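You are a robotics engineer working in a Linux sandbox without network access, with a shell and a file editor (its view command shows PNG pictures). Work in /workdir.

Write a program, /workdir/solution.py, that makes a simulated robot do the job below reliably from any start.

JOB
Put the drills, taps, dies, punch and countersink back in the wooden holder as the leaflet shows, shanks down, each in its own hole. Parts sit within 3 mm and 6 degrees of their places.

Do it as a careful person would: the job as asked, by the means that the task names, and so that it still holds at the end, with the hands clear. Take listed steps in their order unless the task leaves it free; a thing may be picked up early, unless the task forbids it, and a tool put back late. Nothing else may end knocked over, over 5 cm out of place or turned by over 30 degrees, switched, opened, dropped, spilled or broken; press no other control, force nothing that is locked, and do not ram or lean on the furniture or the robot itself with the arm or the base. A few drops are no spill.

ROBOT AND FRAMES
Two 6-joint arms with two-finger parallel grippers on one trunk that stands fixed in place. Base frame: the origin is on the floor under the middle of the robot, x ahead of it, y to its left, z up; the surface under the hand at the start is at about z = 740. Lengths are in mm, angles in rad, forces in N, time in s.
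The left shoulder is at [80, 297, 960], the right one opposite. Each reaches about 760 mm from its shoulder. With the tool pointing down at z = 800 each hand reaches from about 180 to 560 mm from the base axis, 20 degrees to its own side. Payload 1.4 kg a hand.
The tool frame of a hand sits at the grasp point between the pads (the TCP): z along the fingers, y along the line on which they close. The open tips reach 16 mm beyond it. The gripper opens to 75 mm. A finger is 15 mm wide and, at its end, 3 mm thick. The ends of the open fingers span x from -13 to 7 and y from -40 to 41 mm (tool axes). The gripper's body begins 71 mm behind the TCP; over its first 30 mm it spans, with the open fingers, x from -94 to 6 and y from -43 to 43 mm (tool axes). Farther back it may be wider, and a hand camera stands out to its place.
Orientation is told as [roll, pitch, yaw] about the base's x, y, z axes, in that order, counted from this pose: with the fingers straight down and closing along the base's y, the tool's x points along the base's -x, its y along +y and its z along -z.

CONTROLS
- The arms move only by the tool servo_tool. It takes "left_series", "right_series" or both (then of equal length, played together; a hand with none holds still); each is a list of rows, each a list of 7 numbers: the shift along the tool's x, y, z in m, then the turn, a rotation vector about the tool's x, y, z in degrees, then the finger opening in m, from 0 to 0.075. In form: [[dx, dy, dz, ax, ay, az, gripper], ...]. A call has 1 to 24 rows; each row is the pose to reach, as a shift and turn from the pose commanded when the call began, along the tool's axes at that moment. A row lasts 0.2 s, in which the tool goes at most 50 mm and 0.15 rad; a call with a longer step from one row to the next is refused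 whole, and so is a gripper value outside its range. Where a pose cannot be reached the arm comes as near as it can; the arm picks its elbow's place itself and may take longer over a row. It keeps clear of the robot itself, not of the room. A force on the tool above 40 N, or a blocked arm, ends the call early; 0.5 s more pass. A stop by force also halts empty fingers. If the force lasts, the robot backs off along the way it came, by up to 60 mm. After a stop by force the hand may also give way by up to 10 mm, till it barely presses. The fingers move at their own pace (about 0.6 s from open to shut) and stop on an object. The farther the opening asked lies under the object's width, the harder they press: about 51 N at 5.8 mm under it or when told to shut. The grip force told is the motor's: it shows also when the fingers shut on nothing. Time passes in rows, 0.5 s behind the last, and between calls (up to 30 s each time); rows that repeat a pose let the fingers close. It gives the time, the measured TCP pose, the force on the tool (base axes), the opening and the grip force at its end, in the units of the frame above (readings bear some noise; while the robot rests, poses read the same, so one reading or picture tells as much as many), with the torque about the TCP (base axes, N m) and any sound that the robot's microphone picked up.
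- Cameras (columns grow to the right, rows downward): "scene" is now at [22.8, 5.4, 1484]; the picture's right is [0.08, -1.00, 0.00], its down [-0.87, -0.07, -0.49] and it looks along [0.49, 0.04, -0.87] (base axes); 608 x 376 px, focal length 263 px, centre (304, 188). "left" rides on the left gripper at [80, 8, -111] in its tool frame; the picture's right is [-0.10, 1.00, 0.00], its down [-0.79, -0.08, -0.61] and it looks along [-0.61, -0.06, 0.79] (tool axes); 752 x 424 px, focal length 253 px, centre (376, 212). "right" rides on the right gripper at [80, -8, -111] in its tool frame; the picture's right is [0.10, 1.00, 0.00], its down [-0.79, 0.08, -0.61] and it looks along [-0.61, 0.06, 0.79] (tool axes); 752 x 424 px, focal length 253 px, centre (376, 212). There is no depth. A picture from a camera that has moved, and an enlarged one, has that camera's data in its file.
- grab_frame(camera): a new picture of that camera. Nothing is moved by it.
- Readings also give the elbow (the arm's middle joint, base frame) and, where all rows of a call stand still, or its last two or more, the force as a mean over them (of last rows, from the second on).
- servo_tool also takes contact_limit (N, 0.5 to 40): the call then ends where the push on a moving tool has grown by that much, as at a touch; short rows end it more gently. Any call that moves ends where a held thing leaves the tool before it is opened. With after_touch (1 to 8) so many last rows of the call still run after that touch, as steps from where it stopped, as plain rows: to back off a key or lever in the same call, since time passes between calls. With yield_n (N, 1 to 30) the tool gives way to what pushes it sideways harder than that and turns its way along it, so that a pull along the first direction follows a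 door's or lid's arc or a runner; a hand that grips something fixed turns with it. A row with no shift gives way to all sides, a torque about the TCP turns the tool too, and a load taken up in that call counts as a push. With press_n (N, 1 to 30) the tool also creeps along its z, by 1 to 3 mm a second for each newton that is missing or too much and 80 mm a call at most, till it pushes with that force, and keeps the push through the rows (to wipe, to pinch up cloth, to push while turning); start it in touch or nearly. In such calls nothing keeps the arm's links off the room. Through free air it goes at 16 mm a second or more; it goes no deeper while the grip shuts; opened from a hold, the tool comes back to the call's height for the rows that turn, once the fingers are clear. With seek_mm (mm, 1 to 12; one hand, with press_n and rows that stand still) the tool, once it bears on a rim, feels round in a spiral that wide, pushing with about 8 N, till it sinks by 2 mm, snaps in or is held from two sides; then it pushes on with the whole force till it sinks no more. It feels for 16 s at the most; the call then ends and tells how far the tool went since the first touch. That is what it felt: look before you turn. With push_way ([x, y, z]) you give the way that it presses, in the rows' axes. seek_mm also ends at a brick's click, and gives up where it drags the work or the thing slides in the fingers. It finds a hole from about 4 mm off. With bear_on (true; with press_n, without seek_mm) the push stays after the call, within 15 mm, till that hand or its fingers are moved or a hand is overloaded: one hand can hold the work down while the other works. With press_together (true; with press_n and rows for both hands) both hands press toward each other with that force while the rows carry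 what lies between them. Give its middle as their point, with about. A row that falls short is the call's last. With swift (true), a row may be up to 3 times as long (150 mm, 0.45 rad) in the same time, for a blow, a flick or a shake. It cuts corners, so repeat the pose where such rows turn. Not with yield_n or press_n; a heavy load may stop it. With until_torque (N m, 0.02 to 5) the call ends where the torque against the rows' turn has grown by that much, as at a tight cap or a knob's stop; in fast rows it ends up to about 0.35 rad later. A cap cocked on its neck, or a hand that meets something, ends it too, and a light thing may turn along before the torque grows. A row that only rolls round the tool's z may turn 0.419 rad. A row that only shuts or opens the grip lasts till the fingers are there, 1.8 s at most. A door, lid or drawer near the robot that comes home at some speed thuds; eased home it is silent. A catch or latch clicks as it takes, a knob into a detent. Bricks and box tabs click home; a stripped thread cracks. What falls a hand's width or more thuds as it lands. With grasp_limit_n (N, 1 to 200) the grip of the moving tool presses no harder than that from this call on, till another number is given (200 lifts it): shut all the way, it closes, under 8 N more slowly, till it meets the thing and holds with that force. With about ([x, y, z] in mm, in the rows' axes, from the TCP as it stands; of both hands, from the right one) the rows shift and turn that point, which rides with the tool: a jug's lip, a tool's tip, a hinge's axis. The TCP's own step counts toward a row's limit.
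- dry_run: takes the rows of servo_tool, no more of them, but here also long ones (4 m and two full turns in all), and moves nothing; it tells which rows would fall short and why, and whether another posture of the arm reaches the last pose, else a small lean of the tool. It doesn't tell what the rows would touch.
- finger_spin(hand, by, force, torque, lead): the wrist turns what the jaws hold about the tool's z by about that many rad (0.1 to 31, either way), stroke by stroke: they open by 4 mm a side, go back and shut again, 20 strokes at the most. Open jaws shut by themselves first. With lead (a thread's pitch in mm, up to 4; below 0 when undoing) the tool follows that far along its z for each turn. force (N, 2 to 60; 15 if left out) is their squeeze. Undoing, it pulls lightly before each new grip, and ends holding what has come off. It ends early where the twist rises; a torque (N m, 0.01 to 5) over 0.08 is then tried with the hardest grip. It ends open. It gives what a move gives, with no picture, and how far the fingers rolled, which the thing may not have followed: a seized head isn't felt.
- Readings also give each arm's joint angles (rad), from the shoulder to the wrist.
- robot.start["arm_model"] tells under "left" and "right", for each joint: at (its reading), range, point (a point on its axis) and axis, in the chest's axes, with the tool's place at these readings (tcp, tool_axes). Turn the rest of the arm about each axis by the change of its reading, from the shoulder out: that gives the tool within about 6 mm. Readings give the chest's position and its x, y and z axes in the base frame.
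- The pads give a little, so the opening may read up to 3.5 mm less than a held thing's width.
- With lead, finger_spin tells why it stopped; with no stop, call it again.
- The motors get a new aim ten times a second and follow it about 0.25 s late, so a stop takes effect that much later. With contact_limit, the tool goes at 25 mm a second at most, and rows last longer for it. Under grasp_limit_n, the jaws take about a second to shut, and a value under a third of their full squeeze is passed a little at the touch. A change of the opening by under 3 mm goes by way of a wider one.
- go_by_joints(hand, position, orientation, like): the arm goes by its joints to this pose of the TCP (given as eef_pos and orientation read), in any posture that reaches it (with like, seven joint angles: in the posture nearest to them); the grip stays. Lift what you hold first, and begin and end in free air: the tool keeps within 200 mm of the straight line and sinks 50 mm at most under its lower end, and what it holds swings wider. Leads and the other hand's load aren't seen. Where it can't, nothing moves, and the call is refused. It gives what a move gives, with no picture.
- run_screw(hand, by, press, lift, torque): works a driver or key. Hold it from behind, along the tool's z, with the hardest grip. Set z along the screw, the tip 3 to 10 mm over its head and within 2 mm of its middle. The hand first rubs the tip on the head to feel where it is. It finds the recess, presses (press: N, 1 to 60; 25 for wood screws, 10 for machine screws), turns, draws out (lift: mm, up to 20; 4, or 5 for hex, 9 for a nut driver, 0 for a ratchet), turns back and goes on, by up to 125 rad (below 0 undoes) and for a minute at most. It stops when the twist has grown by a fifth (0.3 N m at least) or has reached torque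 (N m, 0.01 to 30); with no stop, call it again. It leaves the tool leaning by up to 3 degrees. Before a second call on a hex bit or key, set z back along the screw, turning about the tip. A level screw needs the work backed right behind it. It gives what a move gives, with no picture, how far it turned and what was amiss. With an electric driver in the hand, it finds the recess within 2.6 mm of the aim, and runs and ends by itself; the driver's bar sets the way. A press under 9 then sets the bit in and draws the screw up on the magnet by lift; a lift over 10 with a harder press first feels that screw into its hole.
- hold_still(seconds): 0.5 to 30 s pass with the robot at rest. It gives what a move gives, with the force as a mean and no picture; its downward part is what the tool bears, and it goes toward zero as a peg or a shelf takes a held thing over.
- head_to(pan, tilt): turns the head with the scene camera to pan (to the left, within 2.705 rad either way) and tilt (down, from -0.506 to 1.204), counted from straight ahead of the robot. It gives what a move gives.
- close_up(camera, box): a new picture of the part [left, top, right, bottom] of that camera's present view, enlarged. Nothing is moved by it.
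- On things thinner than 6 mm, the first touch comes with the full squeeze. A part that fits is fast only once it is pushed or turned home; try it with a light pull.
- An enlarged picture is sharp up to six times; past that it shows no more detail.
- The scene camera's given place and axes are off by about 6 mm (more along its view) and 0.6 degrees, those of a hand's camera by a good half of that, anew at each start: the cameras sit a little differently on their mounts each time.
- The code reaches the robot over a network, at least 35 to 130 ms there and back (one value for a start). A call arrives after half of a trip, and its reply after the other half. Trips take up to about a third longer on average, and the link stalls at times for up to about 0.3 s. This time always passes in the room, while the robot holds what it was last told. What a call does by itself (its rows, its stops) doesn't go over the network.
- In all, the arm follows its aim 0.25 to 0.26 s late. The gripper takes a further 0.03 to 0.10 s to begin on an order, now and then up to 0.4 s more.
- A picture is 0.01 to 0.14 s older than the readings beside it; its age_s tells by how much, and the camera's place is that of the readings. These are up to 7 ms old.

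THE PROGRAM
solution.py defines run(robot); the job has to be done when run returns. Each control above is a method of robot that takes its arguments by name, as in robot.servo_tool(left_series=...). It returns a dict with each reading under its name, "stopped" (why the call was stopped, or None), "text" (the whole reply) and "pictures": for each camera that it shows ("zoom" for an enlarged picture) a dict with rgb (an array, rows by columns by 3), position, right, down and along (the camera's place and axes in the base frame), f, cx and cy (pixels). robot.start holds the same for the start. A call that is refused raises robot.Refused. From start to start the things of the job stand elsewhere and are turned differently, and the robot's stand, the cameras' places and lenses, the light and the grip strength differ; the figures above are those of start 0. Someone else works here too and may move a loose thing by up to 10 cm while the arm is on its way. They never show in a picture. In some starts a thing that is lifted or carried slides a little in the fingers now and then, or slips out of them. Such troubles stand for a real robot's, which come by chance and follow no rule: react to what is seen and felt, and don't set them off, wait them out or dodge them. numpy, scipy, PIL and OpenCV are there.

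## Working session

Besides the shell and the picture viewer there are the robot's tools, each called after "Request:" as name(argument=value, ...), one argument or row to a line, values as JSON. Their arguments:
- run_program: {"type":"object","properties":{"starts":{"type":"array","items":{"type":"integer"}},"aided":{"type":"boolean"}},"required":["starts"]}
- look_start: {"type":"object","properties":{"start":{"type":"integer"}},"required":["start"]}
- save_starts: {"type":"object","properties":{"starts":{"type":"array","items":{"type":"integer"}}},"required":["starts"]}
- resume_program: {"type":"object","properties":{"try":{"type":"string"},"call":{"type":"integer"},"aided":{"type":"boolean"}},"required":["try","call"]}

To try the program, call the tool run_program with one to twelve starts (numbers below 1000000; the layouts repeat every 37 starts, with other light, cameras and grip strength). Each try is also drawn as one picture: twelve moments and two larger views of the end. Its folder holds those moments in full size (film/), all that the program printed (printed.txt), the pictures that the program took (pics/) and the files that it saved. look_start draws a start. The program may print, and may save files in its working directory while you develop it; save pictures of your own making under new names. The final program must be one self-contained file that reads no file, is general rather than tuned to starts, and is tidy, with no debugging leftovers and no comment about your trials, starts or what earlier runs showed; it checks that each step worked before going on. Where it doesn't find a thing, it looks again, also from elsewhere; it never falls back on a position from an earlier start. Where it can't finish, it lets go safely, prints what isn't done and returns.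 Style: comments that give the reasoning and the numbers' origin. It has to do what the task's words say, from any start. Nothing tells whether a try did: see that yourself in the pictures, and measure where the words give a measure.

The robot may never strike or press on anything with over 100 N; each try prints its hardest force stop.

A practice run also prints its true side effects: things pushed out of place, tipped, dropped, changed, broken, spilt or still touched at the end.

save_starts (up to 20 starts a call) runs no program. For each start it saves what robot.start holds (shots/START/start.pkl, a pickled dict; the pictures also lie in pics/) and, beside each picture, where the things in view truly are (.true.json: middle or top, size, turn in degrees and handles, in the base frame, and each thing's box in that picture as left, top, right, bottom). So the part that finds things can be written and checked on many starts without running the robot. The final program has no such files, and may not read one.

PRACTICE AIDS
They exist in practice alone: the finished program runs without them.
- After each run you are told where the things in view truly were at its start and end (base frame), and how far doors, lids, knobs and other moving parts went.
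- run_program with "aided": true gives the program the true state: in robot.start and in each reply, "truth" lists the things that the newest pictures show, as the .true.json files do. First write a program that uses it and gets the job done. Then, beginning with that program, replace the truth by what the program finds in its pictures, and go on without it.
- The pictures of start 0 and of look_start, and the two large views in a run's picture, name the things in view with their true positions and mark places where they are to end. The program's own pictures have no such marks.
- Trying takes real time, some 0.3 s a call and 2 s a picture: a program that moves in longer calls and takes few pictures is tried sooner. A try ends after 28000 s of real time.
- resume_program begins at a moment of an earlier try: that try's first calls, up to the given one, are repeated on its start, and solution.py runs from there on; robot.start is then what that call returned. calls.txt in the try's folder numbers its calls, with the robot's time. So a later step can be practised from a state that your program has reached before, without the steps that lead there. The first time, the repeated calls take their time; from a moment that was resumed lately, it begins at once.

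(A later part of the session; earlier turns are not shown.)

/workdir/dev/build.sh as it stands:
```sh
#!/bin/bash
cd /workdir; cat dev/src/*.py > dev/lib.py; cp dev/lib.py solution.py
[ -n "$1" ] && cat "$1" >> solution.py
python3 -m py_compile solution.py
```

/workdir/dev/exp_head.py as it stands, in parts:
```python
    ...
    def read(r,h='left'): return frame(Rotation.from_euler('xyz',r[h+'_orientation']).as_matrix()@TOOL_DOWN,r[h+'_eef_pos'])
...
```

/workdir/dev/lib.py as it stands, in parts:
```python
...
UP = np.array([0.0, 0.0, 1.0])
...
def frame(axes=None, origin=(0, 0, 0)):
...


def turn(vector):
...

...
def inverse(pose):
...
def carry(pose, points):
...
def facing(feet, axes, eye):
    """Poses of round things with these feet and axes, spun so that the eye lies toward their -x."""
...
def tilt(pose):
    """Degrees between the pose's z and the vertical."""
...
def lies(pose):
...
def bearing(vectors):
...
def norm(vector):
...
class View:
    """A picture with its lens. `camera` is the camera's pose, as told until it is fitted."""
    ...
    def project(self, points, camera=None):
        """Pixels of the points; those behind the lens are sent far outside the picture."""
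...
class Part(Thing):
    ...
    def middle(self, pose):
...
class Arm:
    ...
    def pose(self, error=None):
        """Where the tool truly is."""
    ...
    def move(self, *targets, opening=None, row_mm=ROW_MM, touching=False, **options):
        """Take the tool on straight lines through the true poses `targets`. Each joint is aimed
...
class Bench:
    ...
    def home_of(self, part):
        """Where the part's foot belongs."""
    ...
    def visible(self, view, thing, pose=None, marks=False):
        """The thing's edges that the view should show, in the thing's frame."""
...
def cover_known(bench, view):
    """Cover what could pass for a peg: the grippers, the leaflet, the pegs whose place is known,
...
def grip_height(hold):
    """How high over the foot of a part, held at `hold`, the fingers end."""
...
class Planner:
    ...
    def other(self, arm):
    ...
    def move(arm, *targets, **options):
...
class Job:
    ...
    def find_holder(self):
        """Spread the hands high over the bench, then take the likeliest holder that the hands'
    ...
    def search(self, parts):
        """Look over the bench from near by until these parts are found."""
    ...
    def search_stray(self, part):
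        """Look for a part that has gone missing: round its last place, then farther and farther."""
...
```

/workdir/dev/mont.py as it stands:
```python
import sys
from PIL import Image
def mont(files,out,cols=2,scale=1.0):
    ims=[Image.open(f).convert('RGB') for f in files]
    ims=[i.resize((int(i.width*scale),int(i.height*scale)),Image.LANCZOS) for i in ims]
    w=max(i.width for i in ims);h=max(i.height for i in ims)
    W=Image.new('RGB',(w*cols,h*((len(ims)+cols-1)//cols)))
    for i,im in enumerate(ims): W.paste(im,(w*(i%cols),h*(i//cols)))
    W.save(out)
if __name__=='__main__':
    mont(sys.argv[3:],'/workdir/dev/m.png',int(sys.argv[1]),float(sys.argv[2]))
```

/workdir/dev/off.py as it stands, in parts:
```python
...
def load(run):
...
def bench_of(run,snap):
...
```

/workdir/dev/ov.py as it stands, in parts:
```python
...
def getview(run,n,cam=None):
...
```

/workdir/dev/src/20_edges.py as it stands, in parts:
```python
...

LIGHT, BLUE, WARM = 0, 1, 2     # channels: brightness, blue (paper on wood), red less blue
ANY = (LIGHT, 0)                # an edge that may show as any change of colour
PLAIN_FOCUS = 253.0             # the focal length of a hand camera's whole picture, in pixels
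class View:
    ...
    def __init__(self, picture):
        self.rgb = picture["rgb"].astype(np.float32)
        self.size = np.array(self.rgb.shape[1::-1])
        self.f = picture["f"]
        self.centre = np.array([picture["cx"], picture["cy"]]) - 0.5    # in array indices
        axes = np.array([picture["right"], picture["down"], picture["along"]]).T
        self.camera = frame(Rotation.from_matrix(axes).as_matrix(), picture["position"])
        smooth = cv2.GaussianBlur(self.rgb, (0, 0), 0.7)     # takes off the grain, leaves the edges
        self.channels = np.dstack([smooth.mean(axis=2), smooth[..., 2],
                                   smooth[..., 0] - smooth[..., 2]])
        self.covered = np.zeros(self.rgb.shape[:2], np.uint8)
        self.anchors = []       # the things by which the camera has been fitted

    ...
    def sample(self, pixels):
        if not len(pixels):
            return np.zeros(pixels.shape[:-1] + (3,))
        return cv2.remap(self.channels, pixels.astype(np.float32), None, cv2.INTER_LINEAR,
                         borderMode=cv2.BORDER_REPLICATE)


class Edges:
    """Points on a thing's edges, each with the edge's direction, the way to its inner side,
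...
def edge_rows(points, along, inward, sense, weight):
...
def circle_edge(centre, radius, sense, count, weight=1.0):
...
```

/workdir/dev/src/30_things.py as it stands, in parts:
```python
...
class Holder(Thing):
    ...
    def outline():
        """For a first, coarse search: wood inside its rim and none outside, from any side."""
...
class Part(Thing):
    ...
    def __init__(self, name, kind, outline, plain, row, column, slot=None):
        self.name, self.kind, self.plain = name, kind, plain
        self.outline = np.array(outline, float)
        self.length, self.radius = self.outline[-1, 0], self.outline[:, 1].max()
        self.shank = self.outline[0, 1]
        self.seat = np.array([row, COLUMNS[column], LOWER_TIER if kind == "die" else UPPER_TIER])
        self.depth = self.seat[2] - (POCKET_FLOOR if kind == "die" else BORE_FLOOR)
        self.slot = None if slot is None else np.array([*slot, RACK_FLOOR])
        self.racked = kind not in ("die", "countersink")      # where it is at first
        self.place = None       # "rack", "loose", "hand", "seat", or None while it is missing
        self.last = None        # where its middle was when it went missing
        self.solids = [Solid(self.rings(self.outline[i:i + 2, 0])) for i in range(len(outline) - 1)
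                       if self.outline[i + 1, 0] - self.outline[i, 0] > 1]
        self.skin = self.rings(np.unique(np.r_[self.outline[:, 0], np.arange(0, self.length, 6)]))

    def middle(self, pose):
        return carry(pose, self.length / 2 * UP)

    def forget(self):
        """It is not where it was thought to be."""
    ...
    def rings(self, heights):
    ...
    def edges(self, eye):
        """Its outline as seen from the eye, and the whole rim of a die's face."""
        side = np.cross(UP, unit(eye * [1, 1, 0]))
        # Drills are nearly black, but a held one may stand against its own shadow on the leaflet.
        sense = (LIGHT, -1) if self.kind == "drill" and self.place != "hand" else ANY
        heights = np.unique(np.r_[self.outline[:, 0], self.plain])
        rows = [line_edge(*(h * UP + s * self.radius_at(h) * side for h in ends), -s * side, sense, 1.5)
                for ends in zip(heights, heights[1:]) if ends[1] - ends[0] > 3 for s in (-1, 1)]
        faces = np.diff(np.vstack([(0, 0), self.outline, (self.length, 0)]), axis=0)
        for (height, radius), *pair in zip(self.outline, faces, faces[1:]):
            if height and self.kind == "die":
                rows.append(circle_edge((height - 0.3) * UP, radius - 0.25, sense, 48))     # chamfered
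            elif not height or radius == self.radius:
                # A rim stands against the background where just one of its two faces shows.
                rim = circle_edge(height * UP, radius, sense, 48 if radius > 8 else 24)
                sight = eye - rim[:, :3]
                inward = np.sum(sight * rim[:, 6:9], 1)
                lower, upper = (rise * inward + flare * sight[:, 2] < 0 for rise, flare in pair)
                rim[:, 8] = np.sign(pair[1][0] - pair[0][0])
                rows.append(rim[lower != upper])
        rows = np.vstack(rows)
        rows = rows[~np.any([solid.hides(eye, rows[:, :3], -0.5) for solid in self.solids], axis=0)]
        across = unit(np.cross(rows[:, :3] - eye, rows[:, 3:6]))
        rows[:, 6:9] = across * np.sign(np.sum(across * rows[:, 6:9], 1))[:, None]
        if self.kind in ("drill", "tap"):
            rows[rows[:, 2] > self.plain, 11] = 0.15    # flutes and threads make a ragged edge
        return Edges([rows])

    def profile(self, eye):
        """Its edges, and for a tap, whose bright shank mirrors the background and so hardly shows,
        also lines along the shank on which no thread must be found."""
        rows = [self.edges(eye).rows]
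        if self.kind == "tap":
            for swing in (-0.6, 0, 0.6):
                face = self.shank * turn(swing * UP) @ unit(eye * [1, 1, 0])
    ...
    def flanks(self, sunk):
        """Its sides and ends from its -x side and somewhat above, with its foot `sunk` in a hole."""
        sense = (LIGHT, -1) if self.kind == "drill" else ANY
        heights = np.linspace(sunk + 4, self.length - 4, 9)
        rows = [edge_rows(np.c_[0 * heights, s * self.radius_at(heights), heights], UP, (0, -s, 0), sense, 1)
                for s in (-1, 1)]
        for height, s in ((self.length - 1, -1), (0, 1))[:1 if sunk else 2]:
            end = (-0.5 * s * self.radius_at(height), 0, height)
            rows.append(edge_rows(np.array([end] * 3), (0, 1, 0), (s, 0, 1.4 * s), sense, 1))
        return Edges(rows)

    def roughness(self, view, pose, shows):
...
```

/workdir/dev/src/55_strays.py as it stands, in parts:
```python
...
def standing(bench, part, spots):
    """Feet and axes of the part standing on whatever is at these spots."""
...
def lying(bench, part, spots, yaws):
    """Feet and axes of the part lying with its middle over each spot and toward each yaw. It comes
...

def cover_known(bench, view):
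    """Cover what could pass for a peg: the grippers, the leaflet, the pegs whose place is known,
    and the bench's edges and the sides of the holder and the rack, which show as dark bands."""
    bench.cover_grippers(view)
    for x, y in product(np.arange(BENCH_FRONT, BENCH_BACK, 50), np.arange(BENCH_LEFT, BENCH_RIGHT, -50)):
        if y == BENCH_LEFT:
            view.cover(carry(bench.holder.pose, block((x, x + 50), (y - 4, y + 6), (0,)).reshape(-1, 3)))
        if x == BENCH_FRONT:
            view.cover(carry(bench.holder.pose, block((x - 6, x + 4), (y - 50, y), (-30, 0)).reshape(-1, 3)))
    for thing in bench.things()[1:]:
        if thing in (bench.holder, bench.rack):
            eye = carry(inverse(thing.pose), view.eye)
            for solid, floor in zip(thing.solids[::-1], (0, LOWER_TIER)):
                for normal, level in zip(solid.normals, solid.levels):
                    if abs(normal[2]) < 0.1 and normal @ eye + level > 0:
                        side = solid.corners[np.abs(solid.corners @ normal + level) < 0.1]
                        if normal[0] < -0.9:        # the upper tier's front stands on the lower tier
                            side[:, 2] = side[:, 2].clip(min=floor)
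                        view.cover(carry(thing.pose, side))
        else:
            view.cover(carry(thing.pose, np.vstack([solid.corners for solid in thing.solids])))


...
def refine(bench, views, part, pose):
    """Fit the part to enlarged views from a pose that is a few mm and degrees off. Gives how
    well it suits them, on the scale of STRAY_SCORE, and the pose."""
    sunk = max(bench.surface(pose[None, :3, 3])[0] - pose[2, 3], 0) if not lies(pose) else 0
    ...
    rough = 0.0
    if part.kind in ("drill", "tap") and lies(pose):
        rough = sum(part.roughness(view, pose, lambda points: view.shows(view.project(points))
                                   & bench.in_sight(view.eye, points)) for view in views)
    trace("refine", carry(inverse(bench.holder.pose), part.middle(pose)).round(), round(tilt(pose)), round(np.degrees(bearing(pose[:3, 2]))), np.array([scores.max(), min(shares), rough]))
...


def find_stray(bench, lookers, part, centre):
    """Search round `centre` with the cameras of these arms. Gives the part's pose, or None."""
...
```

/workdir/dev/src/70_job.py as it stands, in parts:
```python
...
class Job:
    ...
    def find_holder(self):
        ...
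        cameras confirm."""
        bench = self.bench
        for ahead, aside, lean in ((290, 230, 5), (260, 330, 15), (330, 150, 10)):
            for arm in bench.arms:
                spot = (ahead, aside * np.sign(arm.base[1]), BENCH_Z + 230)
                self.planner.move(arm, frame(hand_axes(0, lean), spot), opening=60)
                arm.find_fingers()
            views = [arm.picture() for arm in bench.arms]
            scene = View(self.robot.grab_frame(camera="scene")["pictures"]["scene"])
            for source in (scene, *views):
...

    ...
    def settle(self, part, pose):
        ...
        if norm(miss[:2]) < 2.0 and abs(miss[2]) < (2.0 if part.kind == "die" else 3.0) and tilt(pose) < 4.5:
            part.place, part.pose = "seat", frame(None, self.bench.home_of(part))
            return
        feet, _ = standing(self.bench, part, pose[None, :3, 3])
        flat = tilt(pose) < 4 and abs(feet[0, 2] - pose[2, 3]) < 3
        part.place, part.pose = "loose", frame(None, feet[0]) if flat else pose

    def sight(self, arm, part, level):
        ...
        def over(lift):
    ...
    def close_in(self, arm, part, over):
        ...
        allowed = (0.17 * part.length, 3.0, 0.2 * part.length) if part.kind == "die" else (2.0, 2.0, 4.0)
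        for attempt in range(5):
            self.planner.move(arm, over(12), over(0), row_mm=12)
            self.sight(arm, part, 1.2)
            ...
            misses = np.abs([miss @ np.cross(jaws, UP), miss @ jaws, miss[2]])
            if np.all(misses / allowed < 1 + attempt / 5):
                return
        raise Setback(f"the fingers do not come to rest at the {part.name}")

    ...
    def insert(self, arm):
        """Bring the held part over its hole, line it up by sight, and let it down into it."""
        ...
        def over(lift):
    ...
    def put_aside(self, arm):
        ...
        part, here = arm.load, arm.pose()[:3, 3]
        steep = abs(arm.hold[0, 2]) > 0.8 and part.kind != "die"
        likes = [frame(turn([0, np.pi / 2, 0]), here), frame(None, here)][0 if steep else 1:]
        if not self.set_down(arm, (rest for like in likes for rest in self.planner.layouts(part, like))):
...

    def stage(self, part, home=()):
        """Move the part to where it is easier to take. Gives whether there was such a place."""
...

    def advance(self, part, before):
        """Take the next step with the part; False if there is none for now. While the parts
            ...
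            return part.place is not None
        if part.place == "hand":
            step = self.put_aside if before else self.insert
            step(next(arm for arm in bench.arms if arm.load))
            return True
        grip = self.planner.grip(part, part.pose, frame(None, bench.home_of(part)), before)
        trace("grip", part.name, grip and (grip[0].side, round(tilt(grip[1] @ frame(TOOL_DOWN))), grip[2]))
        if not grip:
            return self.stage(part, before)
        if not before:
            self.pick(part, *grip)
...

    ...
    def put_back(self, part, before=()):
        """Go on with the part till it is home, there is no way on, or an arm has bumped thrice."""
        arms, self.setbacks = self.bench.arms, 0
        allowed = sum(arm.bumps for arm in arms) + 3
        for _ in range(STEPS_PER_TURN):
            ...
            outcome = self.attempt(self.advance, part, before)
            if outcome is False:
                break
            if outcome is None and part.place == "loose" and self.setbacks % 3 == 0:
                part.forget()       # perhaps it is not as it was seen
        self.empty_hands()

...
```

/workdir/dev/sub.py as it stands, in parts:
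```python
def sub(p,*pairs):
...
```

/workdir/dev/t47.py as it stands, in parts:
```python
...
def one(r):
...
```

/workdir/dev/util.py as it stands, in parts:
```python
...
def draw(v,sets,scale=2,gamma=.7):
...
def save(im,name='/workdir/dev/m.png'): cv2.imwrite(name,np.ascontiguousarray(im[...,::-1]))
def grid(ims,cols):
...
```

View /workdir/dev/m.png

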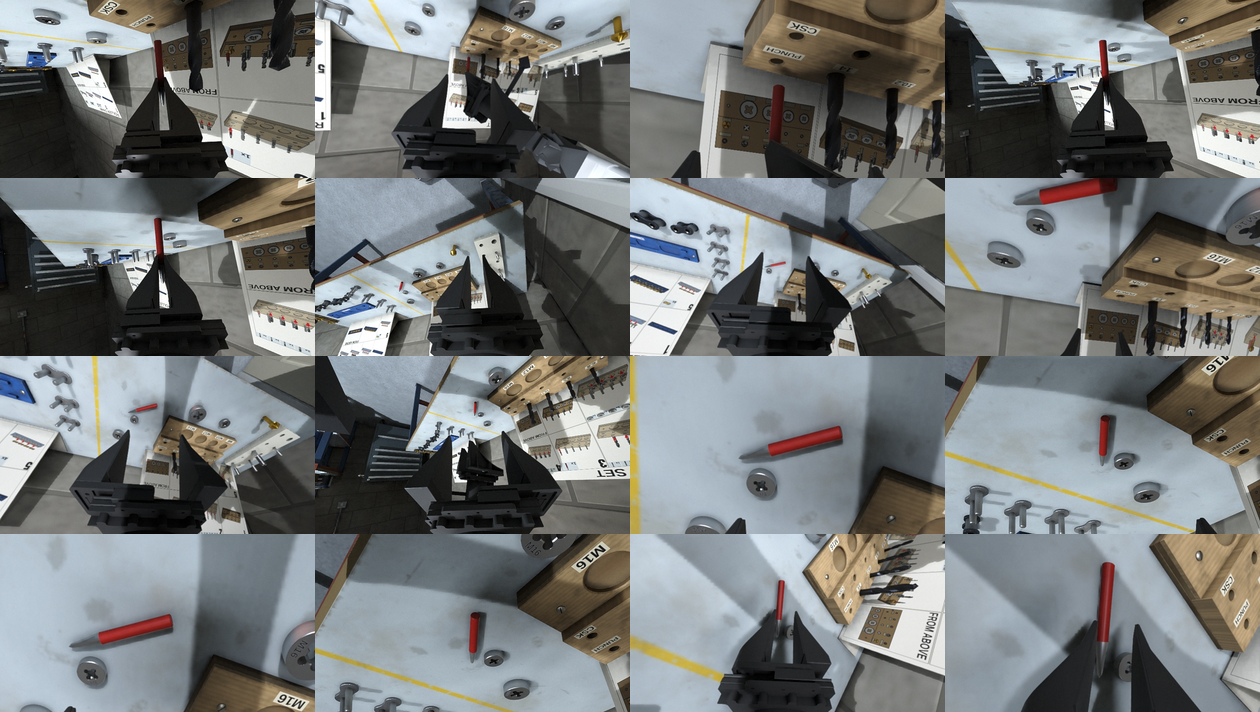

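```bash
cd /workdir/dev; P=../runs/036_start1020/pics; python3 mont.py 4 0.42 $P/{269_right,275_left,278_right,281_right,282_left,283_zoom,284_zoom,285_zoom,286_zoom,289_left,290_zoom,293_zoom}.png; cat ../runs/036_start1020/printed.txt | head -3; python3 -c "
import json
for n in ['227_left','238_left','240_left','269_right']:
    d=json.load(open('$P/'+n+'.json')); print(n,d['position'],d['along'])"
```

```text
Setback: the punch cannot be put in as it is held.
Setback: the punch cannot be put in as it is held.
Setback: the punch is not where it was.
227_left [529.3, -29.0, 829.6] [0.7831, -0.6059, 0.1399]
238_left [406.7, -88.6, 826.9] [0.6434, -0.7655, -0.0127]
240_left [407.6, -83.9, 802.4] [0.6408, -0.7676, -0.0144]
269_right [460.8, -283.6, 872.6] [0.518, 0.2465, -0.8191]
```

View /workdir/dev/m.png

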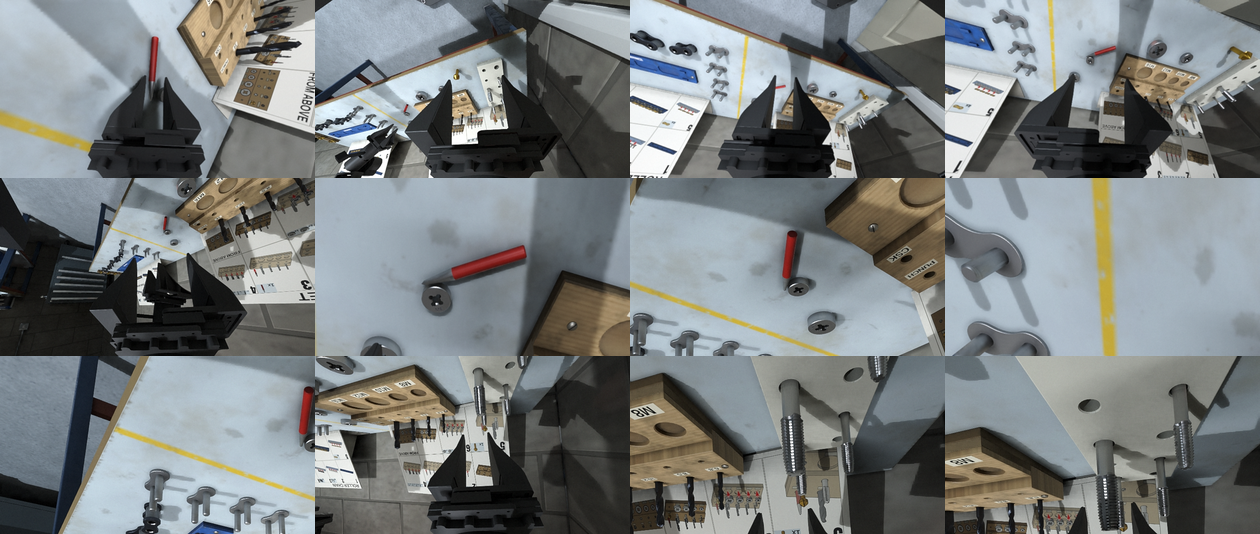

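```bash
cd /workdir/dev; sed -n 266,284p ../runs/036_start1020/calls.txt | awk '{printf "%s:%s ", $1,substr($4,1,1)}'; cat > /tmp/r.py <<'EOF'

def work(self):
    B = self.bench; self.find_holder(); p = B.parts[4]
    for q in B.parts[:4]: q.place, q.pose = 'seat', frame(None, B.home_of(q))
    self.search([q for q in B.parts if not q.racked])
    for k in range(2):
        p.place, p.pose, p.last = None, None, carry(B.holder.pose, (-70, -306, 5))
        self.search_stray(p)
        print('pose', carry(inverse(B.holder.pose), [p.pose[:3, 3], carry(p.pose, p.length * UP)]).round(1), tilt(p.pose))
    print([(q.name, q.place) for q in B.parts[9:]])
Job.work = work
EOF
cat harness.py /tmp/r.py > /tmp/h.py; ./build.sh /tmp/h.py
```

```text
266:s 267:s 268:g 269:s 270:g 271:c 272:c 273:s 274:c 275:c 276:s 277:c 278:c 279:s 280:c 281:c 282:s 283:c 284:s 
```

Request:
resume_program(
  try="036_start1020",
  call=274,
  aided=true,
)

```text
start 1020: the program crashed; ended at 241 s after 0 calls; force stops 0; side effects: taps tap16 is still touched; picture: runs/038_start1020/film.png
truly, at the start (base frame, mm): smallest twist drill middle [570.0, 198.0, 782.0], turned -94.0 degrees; smallest thread tap middle [485.0, 246.0, 773.0], turned -54.0 degrees; small twist drill middle [482.0, 204.0, 784.0], turned -14.0 degrees; small thread tap middle [573.0, 240.0, 780.0], turned 26.0 degrees; large twist drill middle [617.0, 236.0, 789.0], turned 66.0 degrees; large thread tap middle [614.0, 194.0, 782.0], turned 106.0 degrees; largest twist drill middle [441.0, 249.0, 798.0], turned 146.0 degrees; largest thread tap middle [526.0, 201.0, 785.0], turned -174.0 degrees; red dot punch middle [529.0, 243.0, 789.0], turned -134.0 degrees; gold countersink middle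 [419.0, 117.0, 767.0], turned 84.0 degrees; smallest thread die middle [567.0, -243.0, 744.0], turned 119.0 degrees; small thread die middle [477.0, 21.0, 745.0], turned 38.0 degrees; large thread die middle [645.0, -282.0, 747.0], turned -64.0 degrees; largest thread die middle [478.0, -79.0, 749.0], turned -4.0 degrees; white wash rack middle [528.0, 222.0, 752.0], turned -94.0 degrees; door lever middle [239.0, 472.0, 1021.0], turned to -0.0 degrees (shut 0.0, open 40.0)
truly, at the end (base frame, mm): smallest twist drill middle [642.0, 84.0, 785.0], turned -103.0 degrees; smallest thread tap middle [485.0, 246.0, 773.0], turned -54.0 degrees; small twist drill middle [642.0, 38.0, 787.0], turned -27.0 degrees; small thread tap middle [573.0, 239.0, 780.0], turned 26.0 degrees; large twist drill middle [642.0, -14.0, 792.0], turned 44.0 degrees; large thread tap middle [613.0, 194.0, 782.0], turned 106.0 degrees; largest twist drill middle [642.0, -72.0, 802.0], turned 118.0 degrees; largest thread tap middle [600.0, -70.0, 813.0], turned 163.0 degrees; red dot punch middle [532.0, -221.0, 745.0], turned 35.0 degrees; gold countersink middle [419.0, 117.0, 767.0], turned 84.0 degrees; smallest thread die middle [567.0, -243.0, 744.0], turned 118.0 degrees; small thread die middle [477.0, 21.0, 745.0], turned 38.0 degrees; large thread die middle [645.0, -282.0, 747.0], turned -64.0 degrees; largest thread die middle [478.0, -79.0, 749.0], turned -4.0 degrees; leaflet middle [732.0, 41.0, 887.0], turned -85.0 degrees; white wash rack middle [527.0, 222.0, 752.0], turned -94.0 degrees
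truly, parts that move: door lever turns from 0 (shut) to 40 (open) degrees: -0 at the start, -0 to -0 on the way, -0 at the end
EXC KeyError('left')
Traceback (most recent call last):
  File "solution.py", line 2478, in run
    b = J[0].bench; open('moves.txt', 'w').write('\n'.join(MOVES) + '\n')
        ~^^^
IndexError: list index out of range
```

```bash
cd /workdir/dev; cat > resume_head.py <<'EOF'

_run2 = run
def run(robot):
    import glob
    st = pickle.load(open(sorted(glob.glob('/workdir/runs/03[5-7]*/start.pkl'))[-1], 'rb'))
    pics = {}
    for c in ('left', 'right'):
        r = robot.grab_frame(camera=c); pics[c] = r['pictures'][c]
    robot.start = {**st, **robot.start, **r, 'pictures': pics}
    _run2(robot)
EOF
cat harness.py /tmp/r.py resume_head.py > /tmp/h.py; ./build.sh /tmp/h.py; ls ../runs/037_start1020/start.pkl
```

```text
../runs/037_start1020/start.pkl
```

Request:
resume_program(
  try="036_start1020",
  call=249,
  aided=true,
)

```text
start 1020: the program ran to its end; ended at 237 s after 39 calls; force stops 0; side effects: none; picture: runs/039_start1020/film.png
truly, at the start (base frame, mm): smallest twist drill middle [570.0, 198.0, 782.0], turned -94.0 degrees; smallest thread tap middle [485.0, 246.0, 773.0], turned -54.0 degrees; small twist drill middle [482.0, 204.0, 784.0], turned -14.0 degrees; small thread tap middle [573.0, 240.0, 780.0], turned 26.0 degrees; large twist drill middle [617.0, 236.0, 789.0], turned 66.0 degrees; large thread tap middle [614.0, 194.0, 782.0], turned 106.0 degrees; largest twist drill middle [441.0, 249.0, 798.0], turned 146.0 degrees; largest thread tap middle [526.0, 201.0, 785.0], turned -174.0 degrees; red dot punch middle [529.0, 243.0, 789.0], turned -134.0 degrees; gold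 countersink middle [419.0, 117.0, 767.0], turned 84.0 degrees; smallest thread die middle [567.0, -243.0, 744.0], turned 119.0 degrees; small thread die middle [477.0, 21.0, 745.0], turned 38.0 degrees; large thread die middle [645.0, -282.0, 747.0], turned -64.0 degrees; largest thread die middle [478.0, -79.0, 749.0], turned -4.0 degrees; white wash rack middle [528.0, 222.0, 752.0], turned -94.0 degrees; door lever middle [239.0, 472.0, 1021.0], turned to -0.0 degrees (shut 0.0, open 40.0)
truly, at the end (base frame, mm): smallest twist drill middle [642.0, 84.0, 785.0], turned -103.0 degrees; smallest thread tap middle [485.0, 245.0, 773.0], turned -54.0 degrees; small twist drill middle [642.0, 38.0, 787.0], turned -27.0 degrees; small thread tap middle [573.0, 239.0, 780.0], turned 26.0 degrees; large twist drill middle [642.0, -14.0, 792.0], turned 44.0 degrees; large thread tap middle [614.0, 194.0, 782.0], turned 106.0 degrees; largest twist drill middle [642.0, -72.0, 802.0], turned 118.0 degrees; largest thread tap middle [526.0, 200.0, 785.0], turned -174.0 degrees; red dot punch middle [532.0, -221.0, 745.0], turned 35.0 degrees; gold countersink middle [419.0, 117.0, 767.0], turned 84.0 degrees; smallest thread die middle [567.0, -243.0, 744.0], turned 118.0 degrees; small thread die middle [477.0, 21.0, 745.0], turned 38.0 degrees; large thread die middle [645.0, -282.0, 747.0], turned -64.0 degrees; largest thread die middle [478.0, -79.0, 749.0], turned -4.0 degrees; pin link middle [445.0, -428.0, 760.0], turned -83.0 degrees; pin link middle [513.0, -434.0, 760.0], turned -95.0 degrees
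truly, parts that move: door lever turns from 0 (shut) to 40 (open) degrees: -0 at the start, -0 to -0 on the way, -0 at the end
pose [[ -43.5 -340.2    1.3]
 [ -94.3 -267.1   -0.7]] 91.27511511697747
pose [[ -41.7 -340.4   -1.5]
 [ -93.5 -268.1   -0.6]] 89.41114350244607
[('countersink', 'loose'), ('M16 die', 'loose'), ('M12 die', 'loose'), ('M10 die', 'loose'), ('M8 die', 'loose')]
Not done: the punch is not in its place; the M16 tap is still in the rack; the M12 tap is still in the rack; the M10 tap is still in the rack; the M8 tap is still in the rack; the countersink is not in its place; the M16 die is not in its place; the M12 die is not in its place; the M10 die is not in its place; the M8 die is not in its place.
calls 37 clock 234 real 48 seated 4 setbacks 0 lost 0
```

```bash
cd /workdir/dev; grep -v "examine\|die \|gold\|likely" ../runs/039_start1020/trace.txt | tail -22 | cut -c1-170; cat ov.py; cat t22.py | head -30; ls t2[0-9].py t3*.py
```

```text
#17 leaflet 1.14 [71 -48 0]
#22 orient right False [581 187] [0.91 0.95] [-4.14 6.46 -1.49 -0.01 0 -0.01] [-0.39 -1.57]
#23 orient left False [390] [0.92] [6.17 -0.25 -1.12 0.02 -0.02 0.02] [0 0]
#25 orient left False [149] [1] [0.64 -1.44 -1.04 0 -0 0] [0 -0]
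#25 refine [-68 -303 -1] 93 124 [0.58 0.57 0]
#25 refine [-69 -304 0] 91 125 [0.62 0.59 0]
#27 refine [-136 -436 -2] 89 180 [0.24 0.44 0]
#29 refine [-177 -429 7] 84 171 [0.15 0.29 0]
#29 refine [-70 -300 5] 90 -59 [0.22 0.27 0]
#29 refine [-134 -433 0] 92 -6 [0.21 0.23 0]
#29 settle punch [-85.47 -130.15 -6.69] 91.28
#32 orient right False [575 185] [0.94 0.93] [-0.08 0.18 0.01 -0 -0 -0] [-0.09 -0.63]
#33 orient left False [381] [0.92] [-2.11 -1.6 -0.62 0 0 -0.01] [0 0]
#34 orient right False [31] [0.99] [0.26 0.18 -0.45 0 -0 0] [-0 -0]
#35 orient left False [152] [1] [0.43 -0.24 -0.47 -0 -0 0] [-0 -0]
#35 refine [-70 -302 1] 92 125 [0.53 0.56 0]
#35 refine [-68 -304 -1] 89 126 [0.66 0.57 0]
#35 refine [-71 -301 1] 88 126 [0.6 0.52 0]
#37 refine [-177 -430 6] 84 171 [0.14 0.35 0]
#37 refine [-182 -430 7] 90 1 [0.12 0.42 0]
#37 refine [-158 -435 -1] 91 -4 [0.03 0.2 0]
#37 settle punch [-83.71 -130.44 -9.54] 89.41
# ov.py RUNDIR scale cols n[:name][:crop]... : overlays of logged measurements
from util import *
import glob
from PIL import Image
def getview(run,n,cam=None):
    n-=sum(int(l.split()[0][1:])<n for l in open(run+'/trace.txt') if 'was refused' in l and l.startswith('#'))
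    calls=[int(l.split()[0]) for l in open(run+'/calls.txt') if 'close_up' in l or 'grab_frame' in l]
    f=sorted(glob.glob(f'{run}/pics/*.png'),key=lambda f:int(f.split('/')[-1].split('_')[0]))[3:][calls.index(n)]; j=json.load(open(f[:-4]+'.json'))
    j['rgb']=np.array(Image.open(f).convert('RGB')); v=View(j)
    if cam is not None: v.camera=cam
    return v
if __name__=='__main__':
    run=glob.glob(f'/workdir/runs/{sys.argv[1]}*')[0]; LOG,H=pickle.load(open(run+'/log.pkl','rb')); sc=float(sys.argv[2]); ims=[]
    for a in sys.argv[4:]:
        n,name,crop=(a.split(':')+['',''])[:3]; n=int(n); E=[e for e in LOG if e[0]==n and name in e[2]]
        v=getview(run,n,E[-1][1] if E else None); im=draw(v,[(E[-1][5],(255,0,0))] if E else [],sc,.8)
        if crop and E:
            c=(v.project(E[-1][5]).mean(0)*sc).astype(int); h=int(int(crop)*sc); im=im[max(0,c[1]-h):c[1]+h,max(0,c[0]-h):c[0]+h]
        im=np.ascontiguousarray(im); cv2.putText(im,str(n),(3,14),0,.5,(0,0,255),1); ims.append(im)
    save(grid(ims,int(sys.argv[3])))
# coarse finder on lost cases
from lost import *
import lib,time
KNOWN={}
def case(run,name,ds,t,use=(0,1)):
    vs=[]
    for k in use:
        if k>=len(ds): continue
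        B,J=bench_of(run,ds[k][3])
        for n,p in KNOWN.get(run,{}).items():
            if n!=name: B.names[n].pose=p; B.names[n].place='loose'
        v=getview(run,*ds[k][2][0]); cover_known(B,v); vs.append(v)
    part=B.names[name]
    C=sorted(likely_rests(B,vs,part,np.r_[ds[0][5][:2,3],760]),key=lambda c:-c[0])
    err=[norm(carry(p,part.length/2*UP)-t['centre'])+(0 if (p[2,2]<.7)==(t['tilt']>45) else 100) for s,p in C]
    k=next((i for i,e in enumerate(err) if e<16),None)
    if k is not None: KNOWN.setdefault(run,{})[name]=C[k][1]
    return B,part,vs,C,err,k
if __name__=='__main__':
  for run,name,ds,t in lost_cases([f'023_start{s}' for s in sys.argv[1:]]):
    t0=time.time(); B,part,vs,C,err,k=case(run,name,ds,t)
    f=next(i for i,e in enumerate(err) if e>16)
    print(run[-2:],name[:8].ljust(8),str(t['tilt']).rjust(2),f"{'MISS' if k is None else f'#{k} {C[k][0]:.2f} e{err[k]:.0f}'} F {C[f][0]:.2f} e{err[f]:.0f}",f'{time.time()-t0:.0f}s',flush=True)
t20.py
t21.py
t22.py
t23.py
t24.py
t25.py
t26.py
t27.py
t3.py
t30.py
t31.py
t32.py
t33.py
t34.py
t35.py
t36.py
t37.py
t38.py
t39.py
```

```bash
cd /workdir/dev; export OMP_NUM_THREADS=1; cat off.py | head -30; cat > t51.py <<'EOF'
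from off import *
import lib
run=glob.glob('/workdir/runs/039*')[0]
D,T,S=pickle.load(open(run+'/dumps.pkl','rb'))
R=[d for d in D if d[0]=='refine']
ims=[]
for d in (R[1],R[4]):
    B,J=bench_of('039_start1020',d[3]); p=B.names[d[4]]
    for n,cam in d[2]:
        v=getview(run,n,cam); cover_known(B,v)
        pts=[(carry(q,B.visible(v,p,q).points),c) for q,c in ((d[5],(0,160,0)),(d[6][1],(0,0,255)))]
        v.rgb[v.covered>0]*=.6
        im=draw(v,pts,1,.8); c=v.project(p.middle(d[6][1])).astype(int)
        ims.append(np.ascontiguousarray(np.pad(im,((200,200),(200,200),(0,0)))[c[1]+200-130:c[1]+330,c[0]+200-160:c[0]+360]))
save(grid(ims,4))
EOF
python3 t51.py
```

```text
# offline helpers: rebuild a Bench from a dump
from util import *
from ov import getview
import glob
class FakeRobot:
    def __init__(s,start): s.start=start
def load(run):
    run=glob.glob(f'/workdir/runs/{run}')[0]
    D,T,S=pickle.load(open(run+'/dumps.pkl','rb')); return run,D,T,S
_st={}
def bench_of(run,snap):
    s=run+'/start.pkl' if glob.glob(run+'/start.pkl') else f"/workdir/shots/{int(run.split('start')[-1])%37}/start.pkl"
    if s not in _st: _st[s]=Bench(FakeRobot(pickle.load(open(s,'rb'))))
    B=_st[s]; names={getattr(t,'name',type(t).__name__):t for t in (B.holder,B.rack,B.leaflet,*B.parts)}
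    for n,(pose,place,spread) in snap['things'].items():
        t=names[n]; t.pose=None if pose is None else pose.copy(); t.spread=spread
        if isinstance(t,Part): t.place=place
    for a,d in zip(B.arms,snap['arms']):
        for k,v in d.items(): setattr(a,k,v.copy() if hasattr(v,'copy') else v)
        a.load=names.get(d['load'])
    B.names=names; B.rack.put(B.rack.pose)
    J=Job.__new__(Job); J.bench=B; J.planner=Planner(B); B.things()
    return B,J
TN=dict(zip(['6.8 mm drill','8.5 mm drill','10.2 mm drill','14 mm drill','M8 tap','M10 tap','M12 tap','M16 tap','M8 die','M10 die','M12 die','M16 die','punch','countersink'],
  [f'{a} {b}' for b in ('twist drill','thread tap','thread die') for a in ('smallest','small','large','largest')]+['red dot punch','gold countersink']))
def true_of(T,n,name):
    return next((t for t in T.get(n,[]) if t['name']==TN[name]),None)
```

View /workdir/dev/m.png

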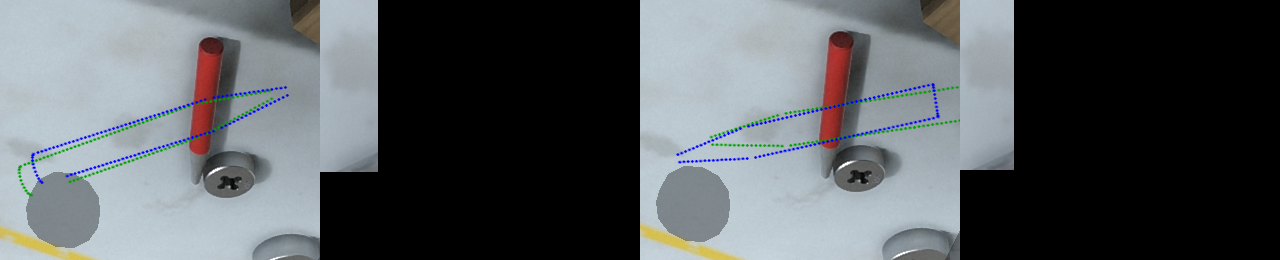

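```bash
cd /workdir/dev; export OMP_NUM_THREADS=1; cat > /tmp/gv.py <<'EOF'
def getview(run,n,cam):
    from PIL import Image
    best=None
    for f in sorted(glob.glob(run+'/pics/*zoom.json')):
        j=json.load(open(f)); d=norm(np.array(j['position'])-cam[:3,3])+ (0 if abs(j['f']-253*3.5)<30 else 1e3)
        if d<40: best=best or []; best.append((f,j))
    f,j=best[0]; j['rgb']=np.array(Image.open(f[:-5]+'.png').convert('RGB')); v=View(j); v.camera=cam; return v
EOF
sed -i '/^import lib/r /tmp/gv.py' t51.py; python3 t51.py
```

```text
(no output)
```

View /workdir/dev/m.png

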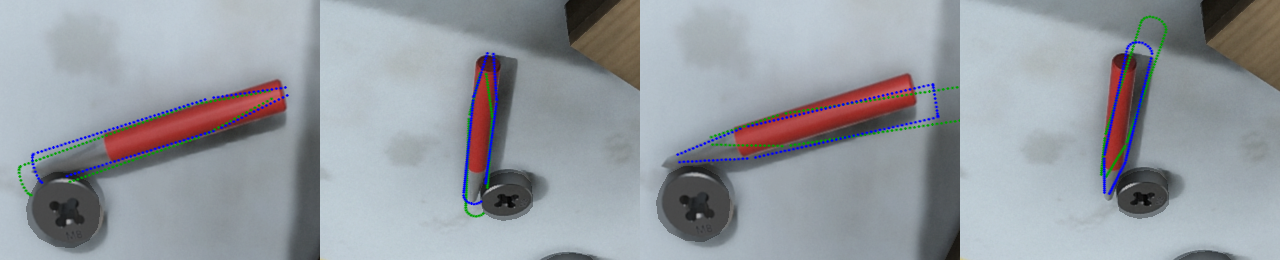

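```bash
cd /workdir/dev; cp -r src /tmp/src_ctx9b; cat > /tmp/e5.py <<'EOF'
import sys; sys.path.insert(0,'/workdir/dev')
from sub import *
sub('20_edges.py',
 ('''LIGHT, BLUE, WARM = 0, 1, 2     # channels: brightness, blue (paper on wood), red less blue
''','''# The channels: brightness, blue (paper on wood), red less blue (wood), red less green (the punch).
LIGHT, BLUE, WARM, RED = range(4)
'''),
 ('''        smooth = cv2.GaussianBlur(self.rgb, (0, 0), 0.7)     # takes off the grain, leaves the edges
        self.channels = np.dstack([smooth.mean(axis=2), smooth[..., 2],
                                   smooth[..., 0] - smooth[..., 2]])
''','''        red, green, blue = cv2.split(cv2.GaussianBlur(self.rgb, (0, 0), 0.7))       # takes off the grain
        self.channels = np.dstack([(red + green + blue) / 3, blue, red - blue, red - green])
'''),
 ('pixels.shape[:-1] + (3,))','pixels.shape[:-1] + (4,))'))
sub('30_things.py',
 ('''        self.skin = self.rings(np.unique(np.r_[self.outline[:, 0], np.arange(0, self.length, 6)]))
''','''        self.skin = self.rings(np.unique(np.r_[self.outline[:, 0], np.arange(0, self.length, 6)]))
        if kind == "die":       # it is wide enough for a finger to come down inside its rim
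            self.skin = np.vstack([self.skin, *(circle_edge(self.length * UP, radius, ANY, int(radius + 4))[:, :3]
                                                for radius in np.arange(self.radius, 0, -6))])
'''),
 ('''            rows[rows[:, 2] > self.plain, 11] = 0.15    # flutes and threads make a ragged edge
        return Edges([rows])
''','''            rows[rows[:, 2] > self.plain, 11] = 0.15    # flutes and threads make a ragged edge
        return self.painted(rows)

    def painted(self, rows):
        """The punch is red up to its taper, which tells it from its own shadow."""
        if self.kind == "punch":
            rows[rows[:, 2] < self.plain, 9:11] = RED, 1
        return Edges([rows])
'''),
 ('''            rows.append(edge_rows(np.array([end] * 3), (0, 1, 0), (s, 0, 1.4 * s), sense, 1))
        return Edges(rows)
''','''            rows.append(edge_rows(np.array([end] * 3), (0, 1, 0), (s, 0, 1.4 * s), sense, 1))
        return self.painted(np.vstack(rows))
'''))
sub('55_strays.py',
 ('''        if part.kind in ("drill", "tap") and lies(pose):
            ends.append(pose @ frame(turn([np.pi, 0, 0]), part.length * UP))
''','''        if part.racked and lies(pose):
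            # From afar its ends look alike, and of the punch only the red stretch shows well.
            span = part.plain if part.kind == "punch" else part.length
            ends.append(pose @ frame(turn([np.pi, 0, 0]), span * UP))
'''),
 ('''def cover_known(bench, view):''','''def at_rest(bench, part, pose):
    """The pose in which the part was seen, set onto what is under it if it is near enough. Steep
    views leave the height of a lying peg open by some 5 mm."""
    if lies(pose) and part.kind != "die":
        rest = lying(bench, part, part.middle(pose)[None], bearing(pose[None, :3, 2]))
        rest, near, askew = facing(*rest, pose[:3, 3] - pose[:3, 0])[0], 8.0, 0.14
    else:
        rest, near, askew = frame(None, standing(bench, part, pose[None, :3, 3])[0][0]), 3.0, 0.07
    fits = abs((part.middle(rest) - part.middle(pose))[2]) < near and norm(rest[:3, 2] - pose[:3, 2]) < askew
    return rest if fits else pose


def cover_known(bench, view):'''))
sub('70_job.py',
 ('''            part.place, part.pose = "seat", frame(None, self.bench.home_of(part))
            return
        feet, _ = standing(self.bench, part, pose[None, :3, 3])
        flat = tilt(pose) < 4 and abs(feet[0, 2] - pose[2, 3]) < 3
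        part.place, part.pose = "loose", frame(None, feet[0]) if flat else pose
''','''            part.place, part.pose = "seat", frame(None, self.bench.home_of(part))
        else:
            part.place, part.pose = "loose", at_rest(self.bench, part, pose)
'''),
 ('''            if np.all(misses / allowed < 1 + attempt / 5):
''','''            # Tips that end within 2 mm of its foot would keep it from being started into its pocket.
            if np.all(misses / allowed < 1 + attempt / 5) and grip_height(inverse(arm.pose()) @ part.pose) > 2:
'''),
 ('''        for attempt in range(5):
            self.planner.move(arm, over(12), over(0), row_mm=12)''','''        for attempt in range(6):
            self.planner.move(arm, over(12), over(0), row_mm=12)'''),
 ('''        steep = abs(arm.hold[0, 2]) > 0.8 and part.kind != "die"
''','''        steep = abs(arm.hold[0, 2]) > 0.7 and part.kind != "die"     # held at over 45 degrees to the fingers
'''),
 ('''        bench = self.bench
        if part.place is None:
            if part.last is None:''','''        bench = self.bench
        for arm in bench.arms:
            if arm.load:
                step = self.insert if arm.load is part and not before else self.put_aside
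                step(arm)
                return True
        if part.place is None:
            if part.last is None:'''),
 ('''        if part.place == "hand":
            step = self.put_aside if before else self.insert
            step(next(arm for arm in bench.arms if arm.load))
            return True
''',''),
 ('''            return self.stage(part, before)
''','''            return self.stage(part, before) or not before and self.make_room(part)
'''),
 ('''    def advance(self, part, before):''','''    def make_room(self, part):
        """Move away a loose part that leaves too little room for a finger beside this one. Gives
        whether there was one."""
        skin = carry(part.pose, part.skin)
        others = [other for other in self.bench.parts if other is not part and other.place == "loose"]
        return any(self.stage(other) for other in others if cdist(carry(other.pose, other.skin), skin).min() < 35)

    def advance(self, part, before):'''),
 ('''        arms, self.setbacks = self.bench.arms, 0
''','''        arms, self.setbacks, doubted = self.bench.arms, 0, bool(before)
'''),
 ('''            if outcome is False:
                break
            if outcome is None and part.place == "loose" and self.setbacks % 3 == 0:
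                part.forget()       # perhaps it is not as it was seen
''','''            if outcome is False and (doubted or part.place != "loose"):
                break
            if part.place == "loose" and (outcome is False or outcome is None and self.setbacks % 3 == 0):
                part.forget()       # perhaps it is not as it was seen
                doubted = doubted or outcome is False
'''))
EOF
python3 /tmp/e5.py; ./build.sh dev/harness.py; export OMP_NUM_THREADS=1; cat > t52.py <<'EOF'
exec(open('t51.py').read().split('R=[d')[0].replace("abs(j['f']-253*3.5)<30","abs(j['f']-F)<30").replace("*zoom.json","*.json").replace("def getview(run,n,cam):","def getview(run,n,cam,F=253*3.5):").replace("f,j=best[0]","f,j=best[0 if F>300 else -1]"))
d=next(d for d in D if d[0]=='stray'); r=next(d for d in D if d[0]=='refine')
B,J=bench_of('039_start1020',d[3]); p=B.names['punch']
def views(dd,F):
    vs=[getview(run,n,cam,F) for n,cam in dd[2]]
    for v in vs: cover_known(B,v)
    return vs
it=iter([views(d,253)]+[views(r,253*3.5)]*9); cur={}
def look(arm,*e):
    if arm==0: cur['v']=next(it)
    return cur['v'][arm]
B.look=look; q=find_stray(B,[0,1],p,d[5]); print('\n'.join(lib.TRACE))
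print(carry(inverse(B.holder.pose),[at_rest(B,p,q)[:3,3],carry(at_rest(B,p,q),89*UP)]).round(1))
EOF
python3 t52.py; python3 t47.py punch | tail -4
```

```text
refine [-195 -423 10] 91 -3 [-0.39 0.23 0]
refine [-217 -423 8] 96 179 [-0.82 0.17 0]
refine [-195 -424 9] 90 -2 [-0.39 0.22 0]
refine [-217 -422 8] 95 177 [-0.82 0.14 0]
refine [-182 -423 11] 91 1 [-0.34 0.32 0]
refine [-200 -425 5] 90 180 [-0.88 0.37 0]
refine [-76 -293 7] 95 -45 [0.1 0.17 0]
refine [-99 -265 8] 90 125 [-0.61 0.43 0]
refine [98 -226 44] 0 -113 [0 0.08 0]
refine [97 -214 44] 0 0 [0 0 0]
refine [101 -256 45] 0 61 [0 0.06 0]
refine [-86 -234 5] 90 -8 [0 0 0]
refine [-118 -223 5] 90 172 [-1.15 0.01 0]
refine [-86 -230 5] 91 90 [0 0.05 0]
refine [-89 -259 10] 91 -91 [-0.7 0.07 0]
slide 0 n 38 fail 0 wrong 0
prior |err| pct 50,90,97 [[0.2, -1.9], [0.6, -0.9], [1.4, -0.3], [1.9, -0.0]]Traceback (most recent call last):
  File "/workdir/dev/t52.py", line 13, in <module>
    print(carry(inverse(B.holder.pose),[at_rest(B,p,q)[:3,3],carry(at_rest(B,p,q),89*UP)]).round(1))
                                        ~~~~~~~^^^^^^^
  File "/workdir/dev/lib.py", line 1406, in at_rest
    if lies(pose) and part.kind != "die":
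       ~~~~^^^^^^
  File "/workdir/dev/lib.py", line 102, in lies
    return bool(tilt(pose) > 45)
                ~~~~^^^^^^
  File "/workdir/dev/lib.py", line 98, in tilt
    return np.degrees(np.arccos(np.clip(pose[2, 2], -1, 1)))
                                        ~~~~^^^^^^
TypeError: 'NoneType' object is not subscriptable
```

```bash
cd /workdir/runs/039_start1020; ls pics | grep png | tr '\n' ' '; wc -l calls.txt; tail -42 calls.txt | awk '{printf "%s:%s ", $1,substr($4,1,1)}'; cd /workdir/dev; cat t47.py | head -40
```

```text
279_right.png 280_left.png 281_right.png 283_zoom.png 285_zoom.png 286_left.png 287_right.png 288_scene.png 289_zoom.png 290_zoom.png 291_zoom.png 292_zoom.png 293_zoom.png 294_zoom.png 295_zoom.png 296_zoom.png 297_zoom.png 298_zoom.png 299_zoom.png 300_zoom.png 303_right.png 304_left.png 305_zoom.png 307_zoom.png 308_zoom.png 309_zoom.png 310_zoom.png 311_zoom.png 314_right.png 315_left.png 316_zoom.png 317_zoom.png 318_zoom.png 319_zoom.png 288 calls.txt
247:g 248:s 249:g 250:g 251:g 252:s 253:c 254:s 255:c 256:g 257:g 258:g 259:c 260:c 261:c 262:c 263:c 264:c 265:c 266:c 267:c 268:c 269:c 270:c 271:s 272:s 273:g 274:g 275:c 276:c 277:c 278:c 279:c 280:c 281:s 282:s 283:g 284:g 285:c 286:c 287:c 288:c # t47.py KIND [slide swing]: first gauge after each pick vs truth
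from off import *
from tt import true_holder
import lib, os, multiprocessing as mp
KIND=sys.argv[1]; PERT=[(0,0)]+([(7,.05),(13,-.15)] if len(sys.argv)>2 else [])
def one(r):
    run,D,T,S=load(r); Ht=inverse(true_holder(T,S)); out=[]; last=None
    for fn,side,vs,snap,*_ in D:
        if fn=='examine': last=None
        if fn!='gauge': continue
        name=snap['arms'][side=='right']['load']
        if name==last: continue
        last=name
        if not any(k in name for k in KIND.split(',')): continue
        t=true_of(T,vs[-1][0],name) or true_of(T,vs[0][0],name)
        if not t: continue
        for slide,swing in PERT:
            views=[getview(run,*v) for v in vs]
            B,J=bench_of(run,snap); arm=B.arms[side=='right']; H=inverse(B.holder.pose)
            if not hasattr(J,'setbacks'): J.setbacks=0
            c0=carry(H,arm.load.middle(arm.pose()@arm.hold))-carry(Ht,t['centre'])
            if slide and norm(c0)>3.5: continue
            arm.hold=frame(turn([0,swing,0]),PINCH-turn([0,swing,0])@PINCH)@arm.hold@frame(None,(0,0,slide)); B.things()
            J.views_of_load=lambda *a:views; lib.TRACE.clear(); ok=True
            try: J.gauge(arm,[None]*len(views))
            except Setback: ok=False
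            p=arm.pose()@arm.hold; c=carry(H,arm.load.middle(p))-carry(Ht,t['centre'])
            out.append((r,vs[0][0],name,len(vs),slide,ok,c0,c,tilt(p)-t['tilt'],[l for l in lib.TRACE if l.startswith('load')][-1][:18]))
    return out
if __name__=='__main__':
    runs=[r.split('/')[-1] for r in sorted(glob.glob('/workdir/runs/0[23]*_start*')) if os.path.exists(r+'/dumps.pkl') and int(r.split('/')[-1][:3]) in (26,28,29,33,34,35,36)]
    with mp.Pool(2) as P: R=sum(P.map(one,runs,1),[])
    bad=[x for x in R if not x[5] or norm(x[7][:2])>2.3 or abs(x[7][2])>2.5 or abs(x[8])>2.2]
    for x in bad[:28]: print(x[0],x[1],x[2],x[3],'sl',x[4],'ok' if x[5] else 'FAIL',x[6].round(1),x[7].round(1),round(x[8],1),x[9])
    for s,_ in PERT: print('slide',s,'n',sum(x[4]==s for x in R),'fail',sum(x[4]==s and not x[5] for x in bad),'wrong',sum(x[4]==s and x[5] for x in bad))
    C=np.array([x[6] for x in R if x[4]==0]); print('prior |err| pct 50,90,97',np.percentile(np.c_[np.linalg.norm(C[:,:2],axis=1),C[:,2]],[3,50,90,97],axis=0).round(1).tolist())
```

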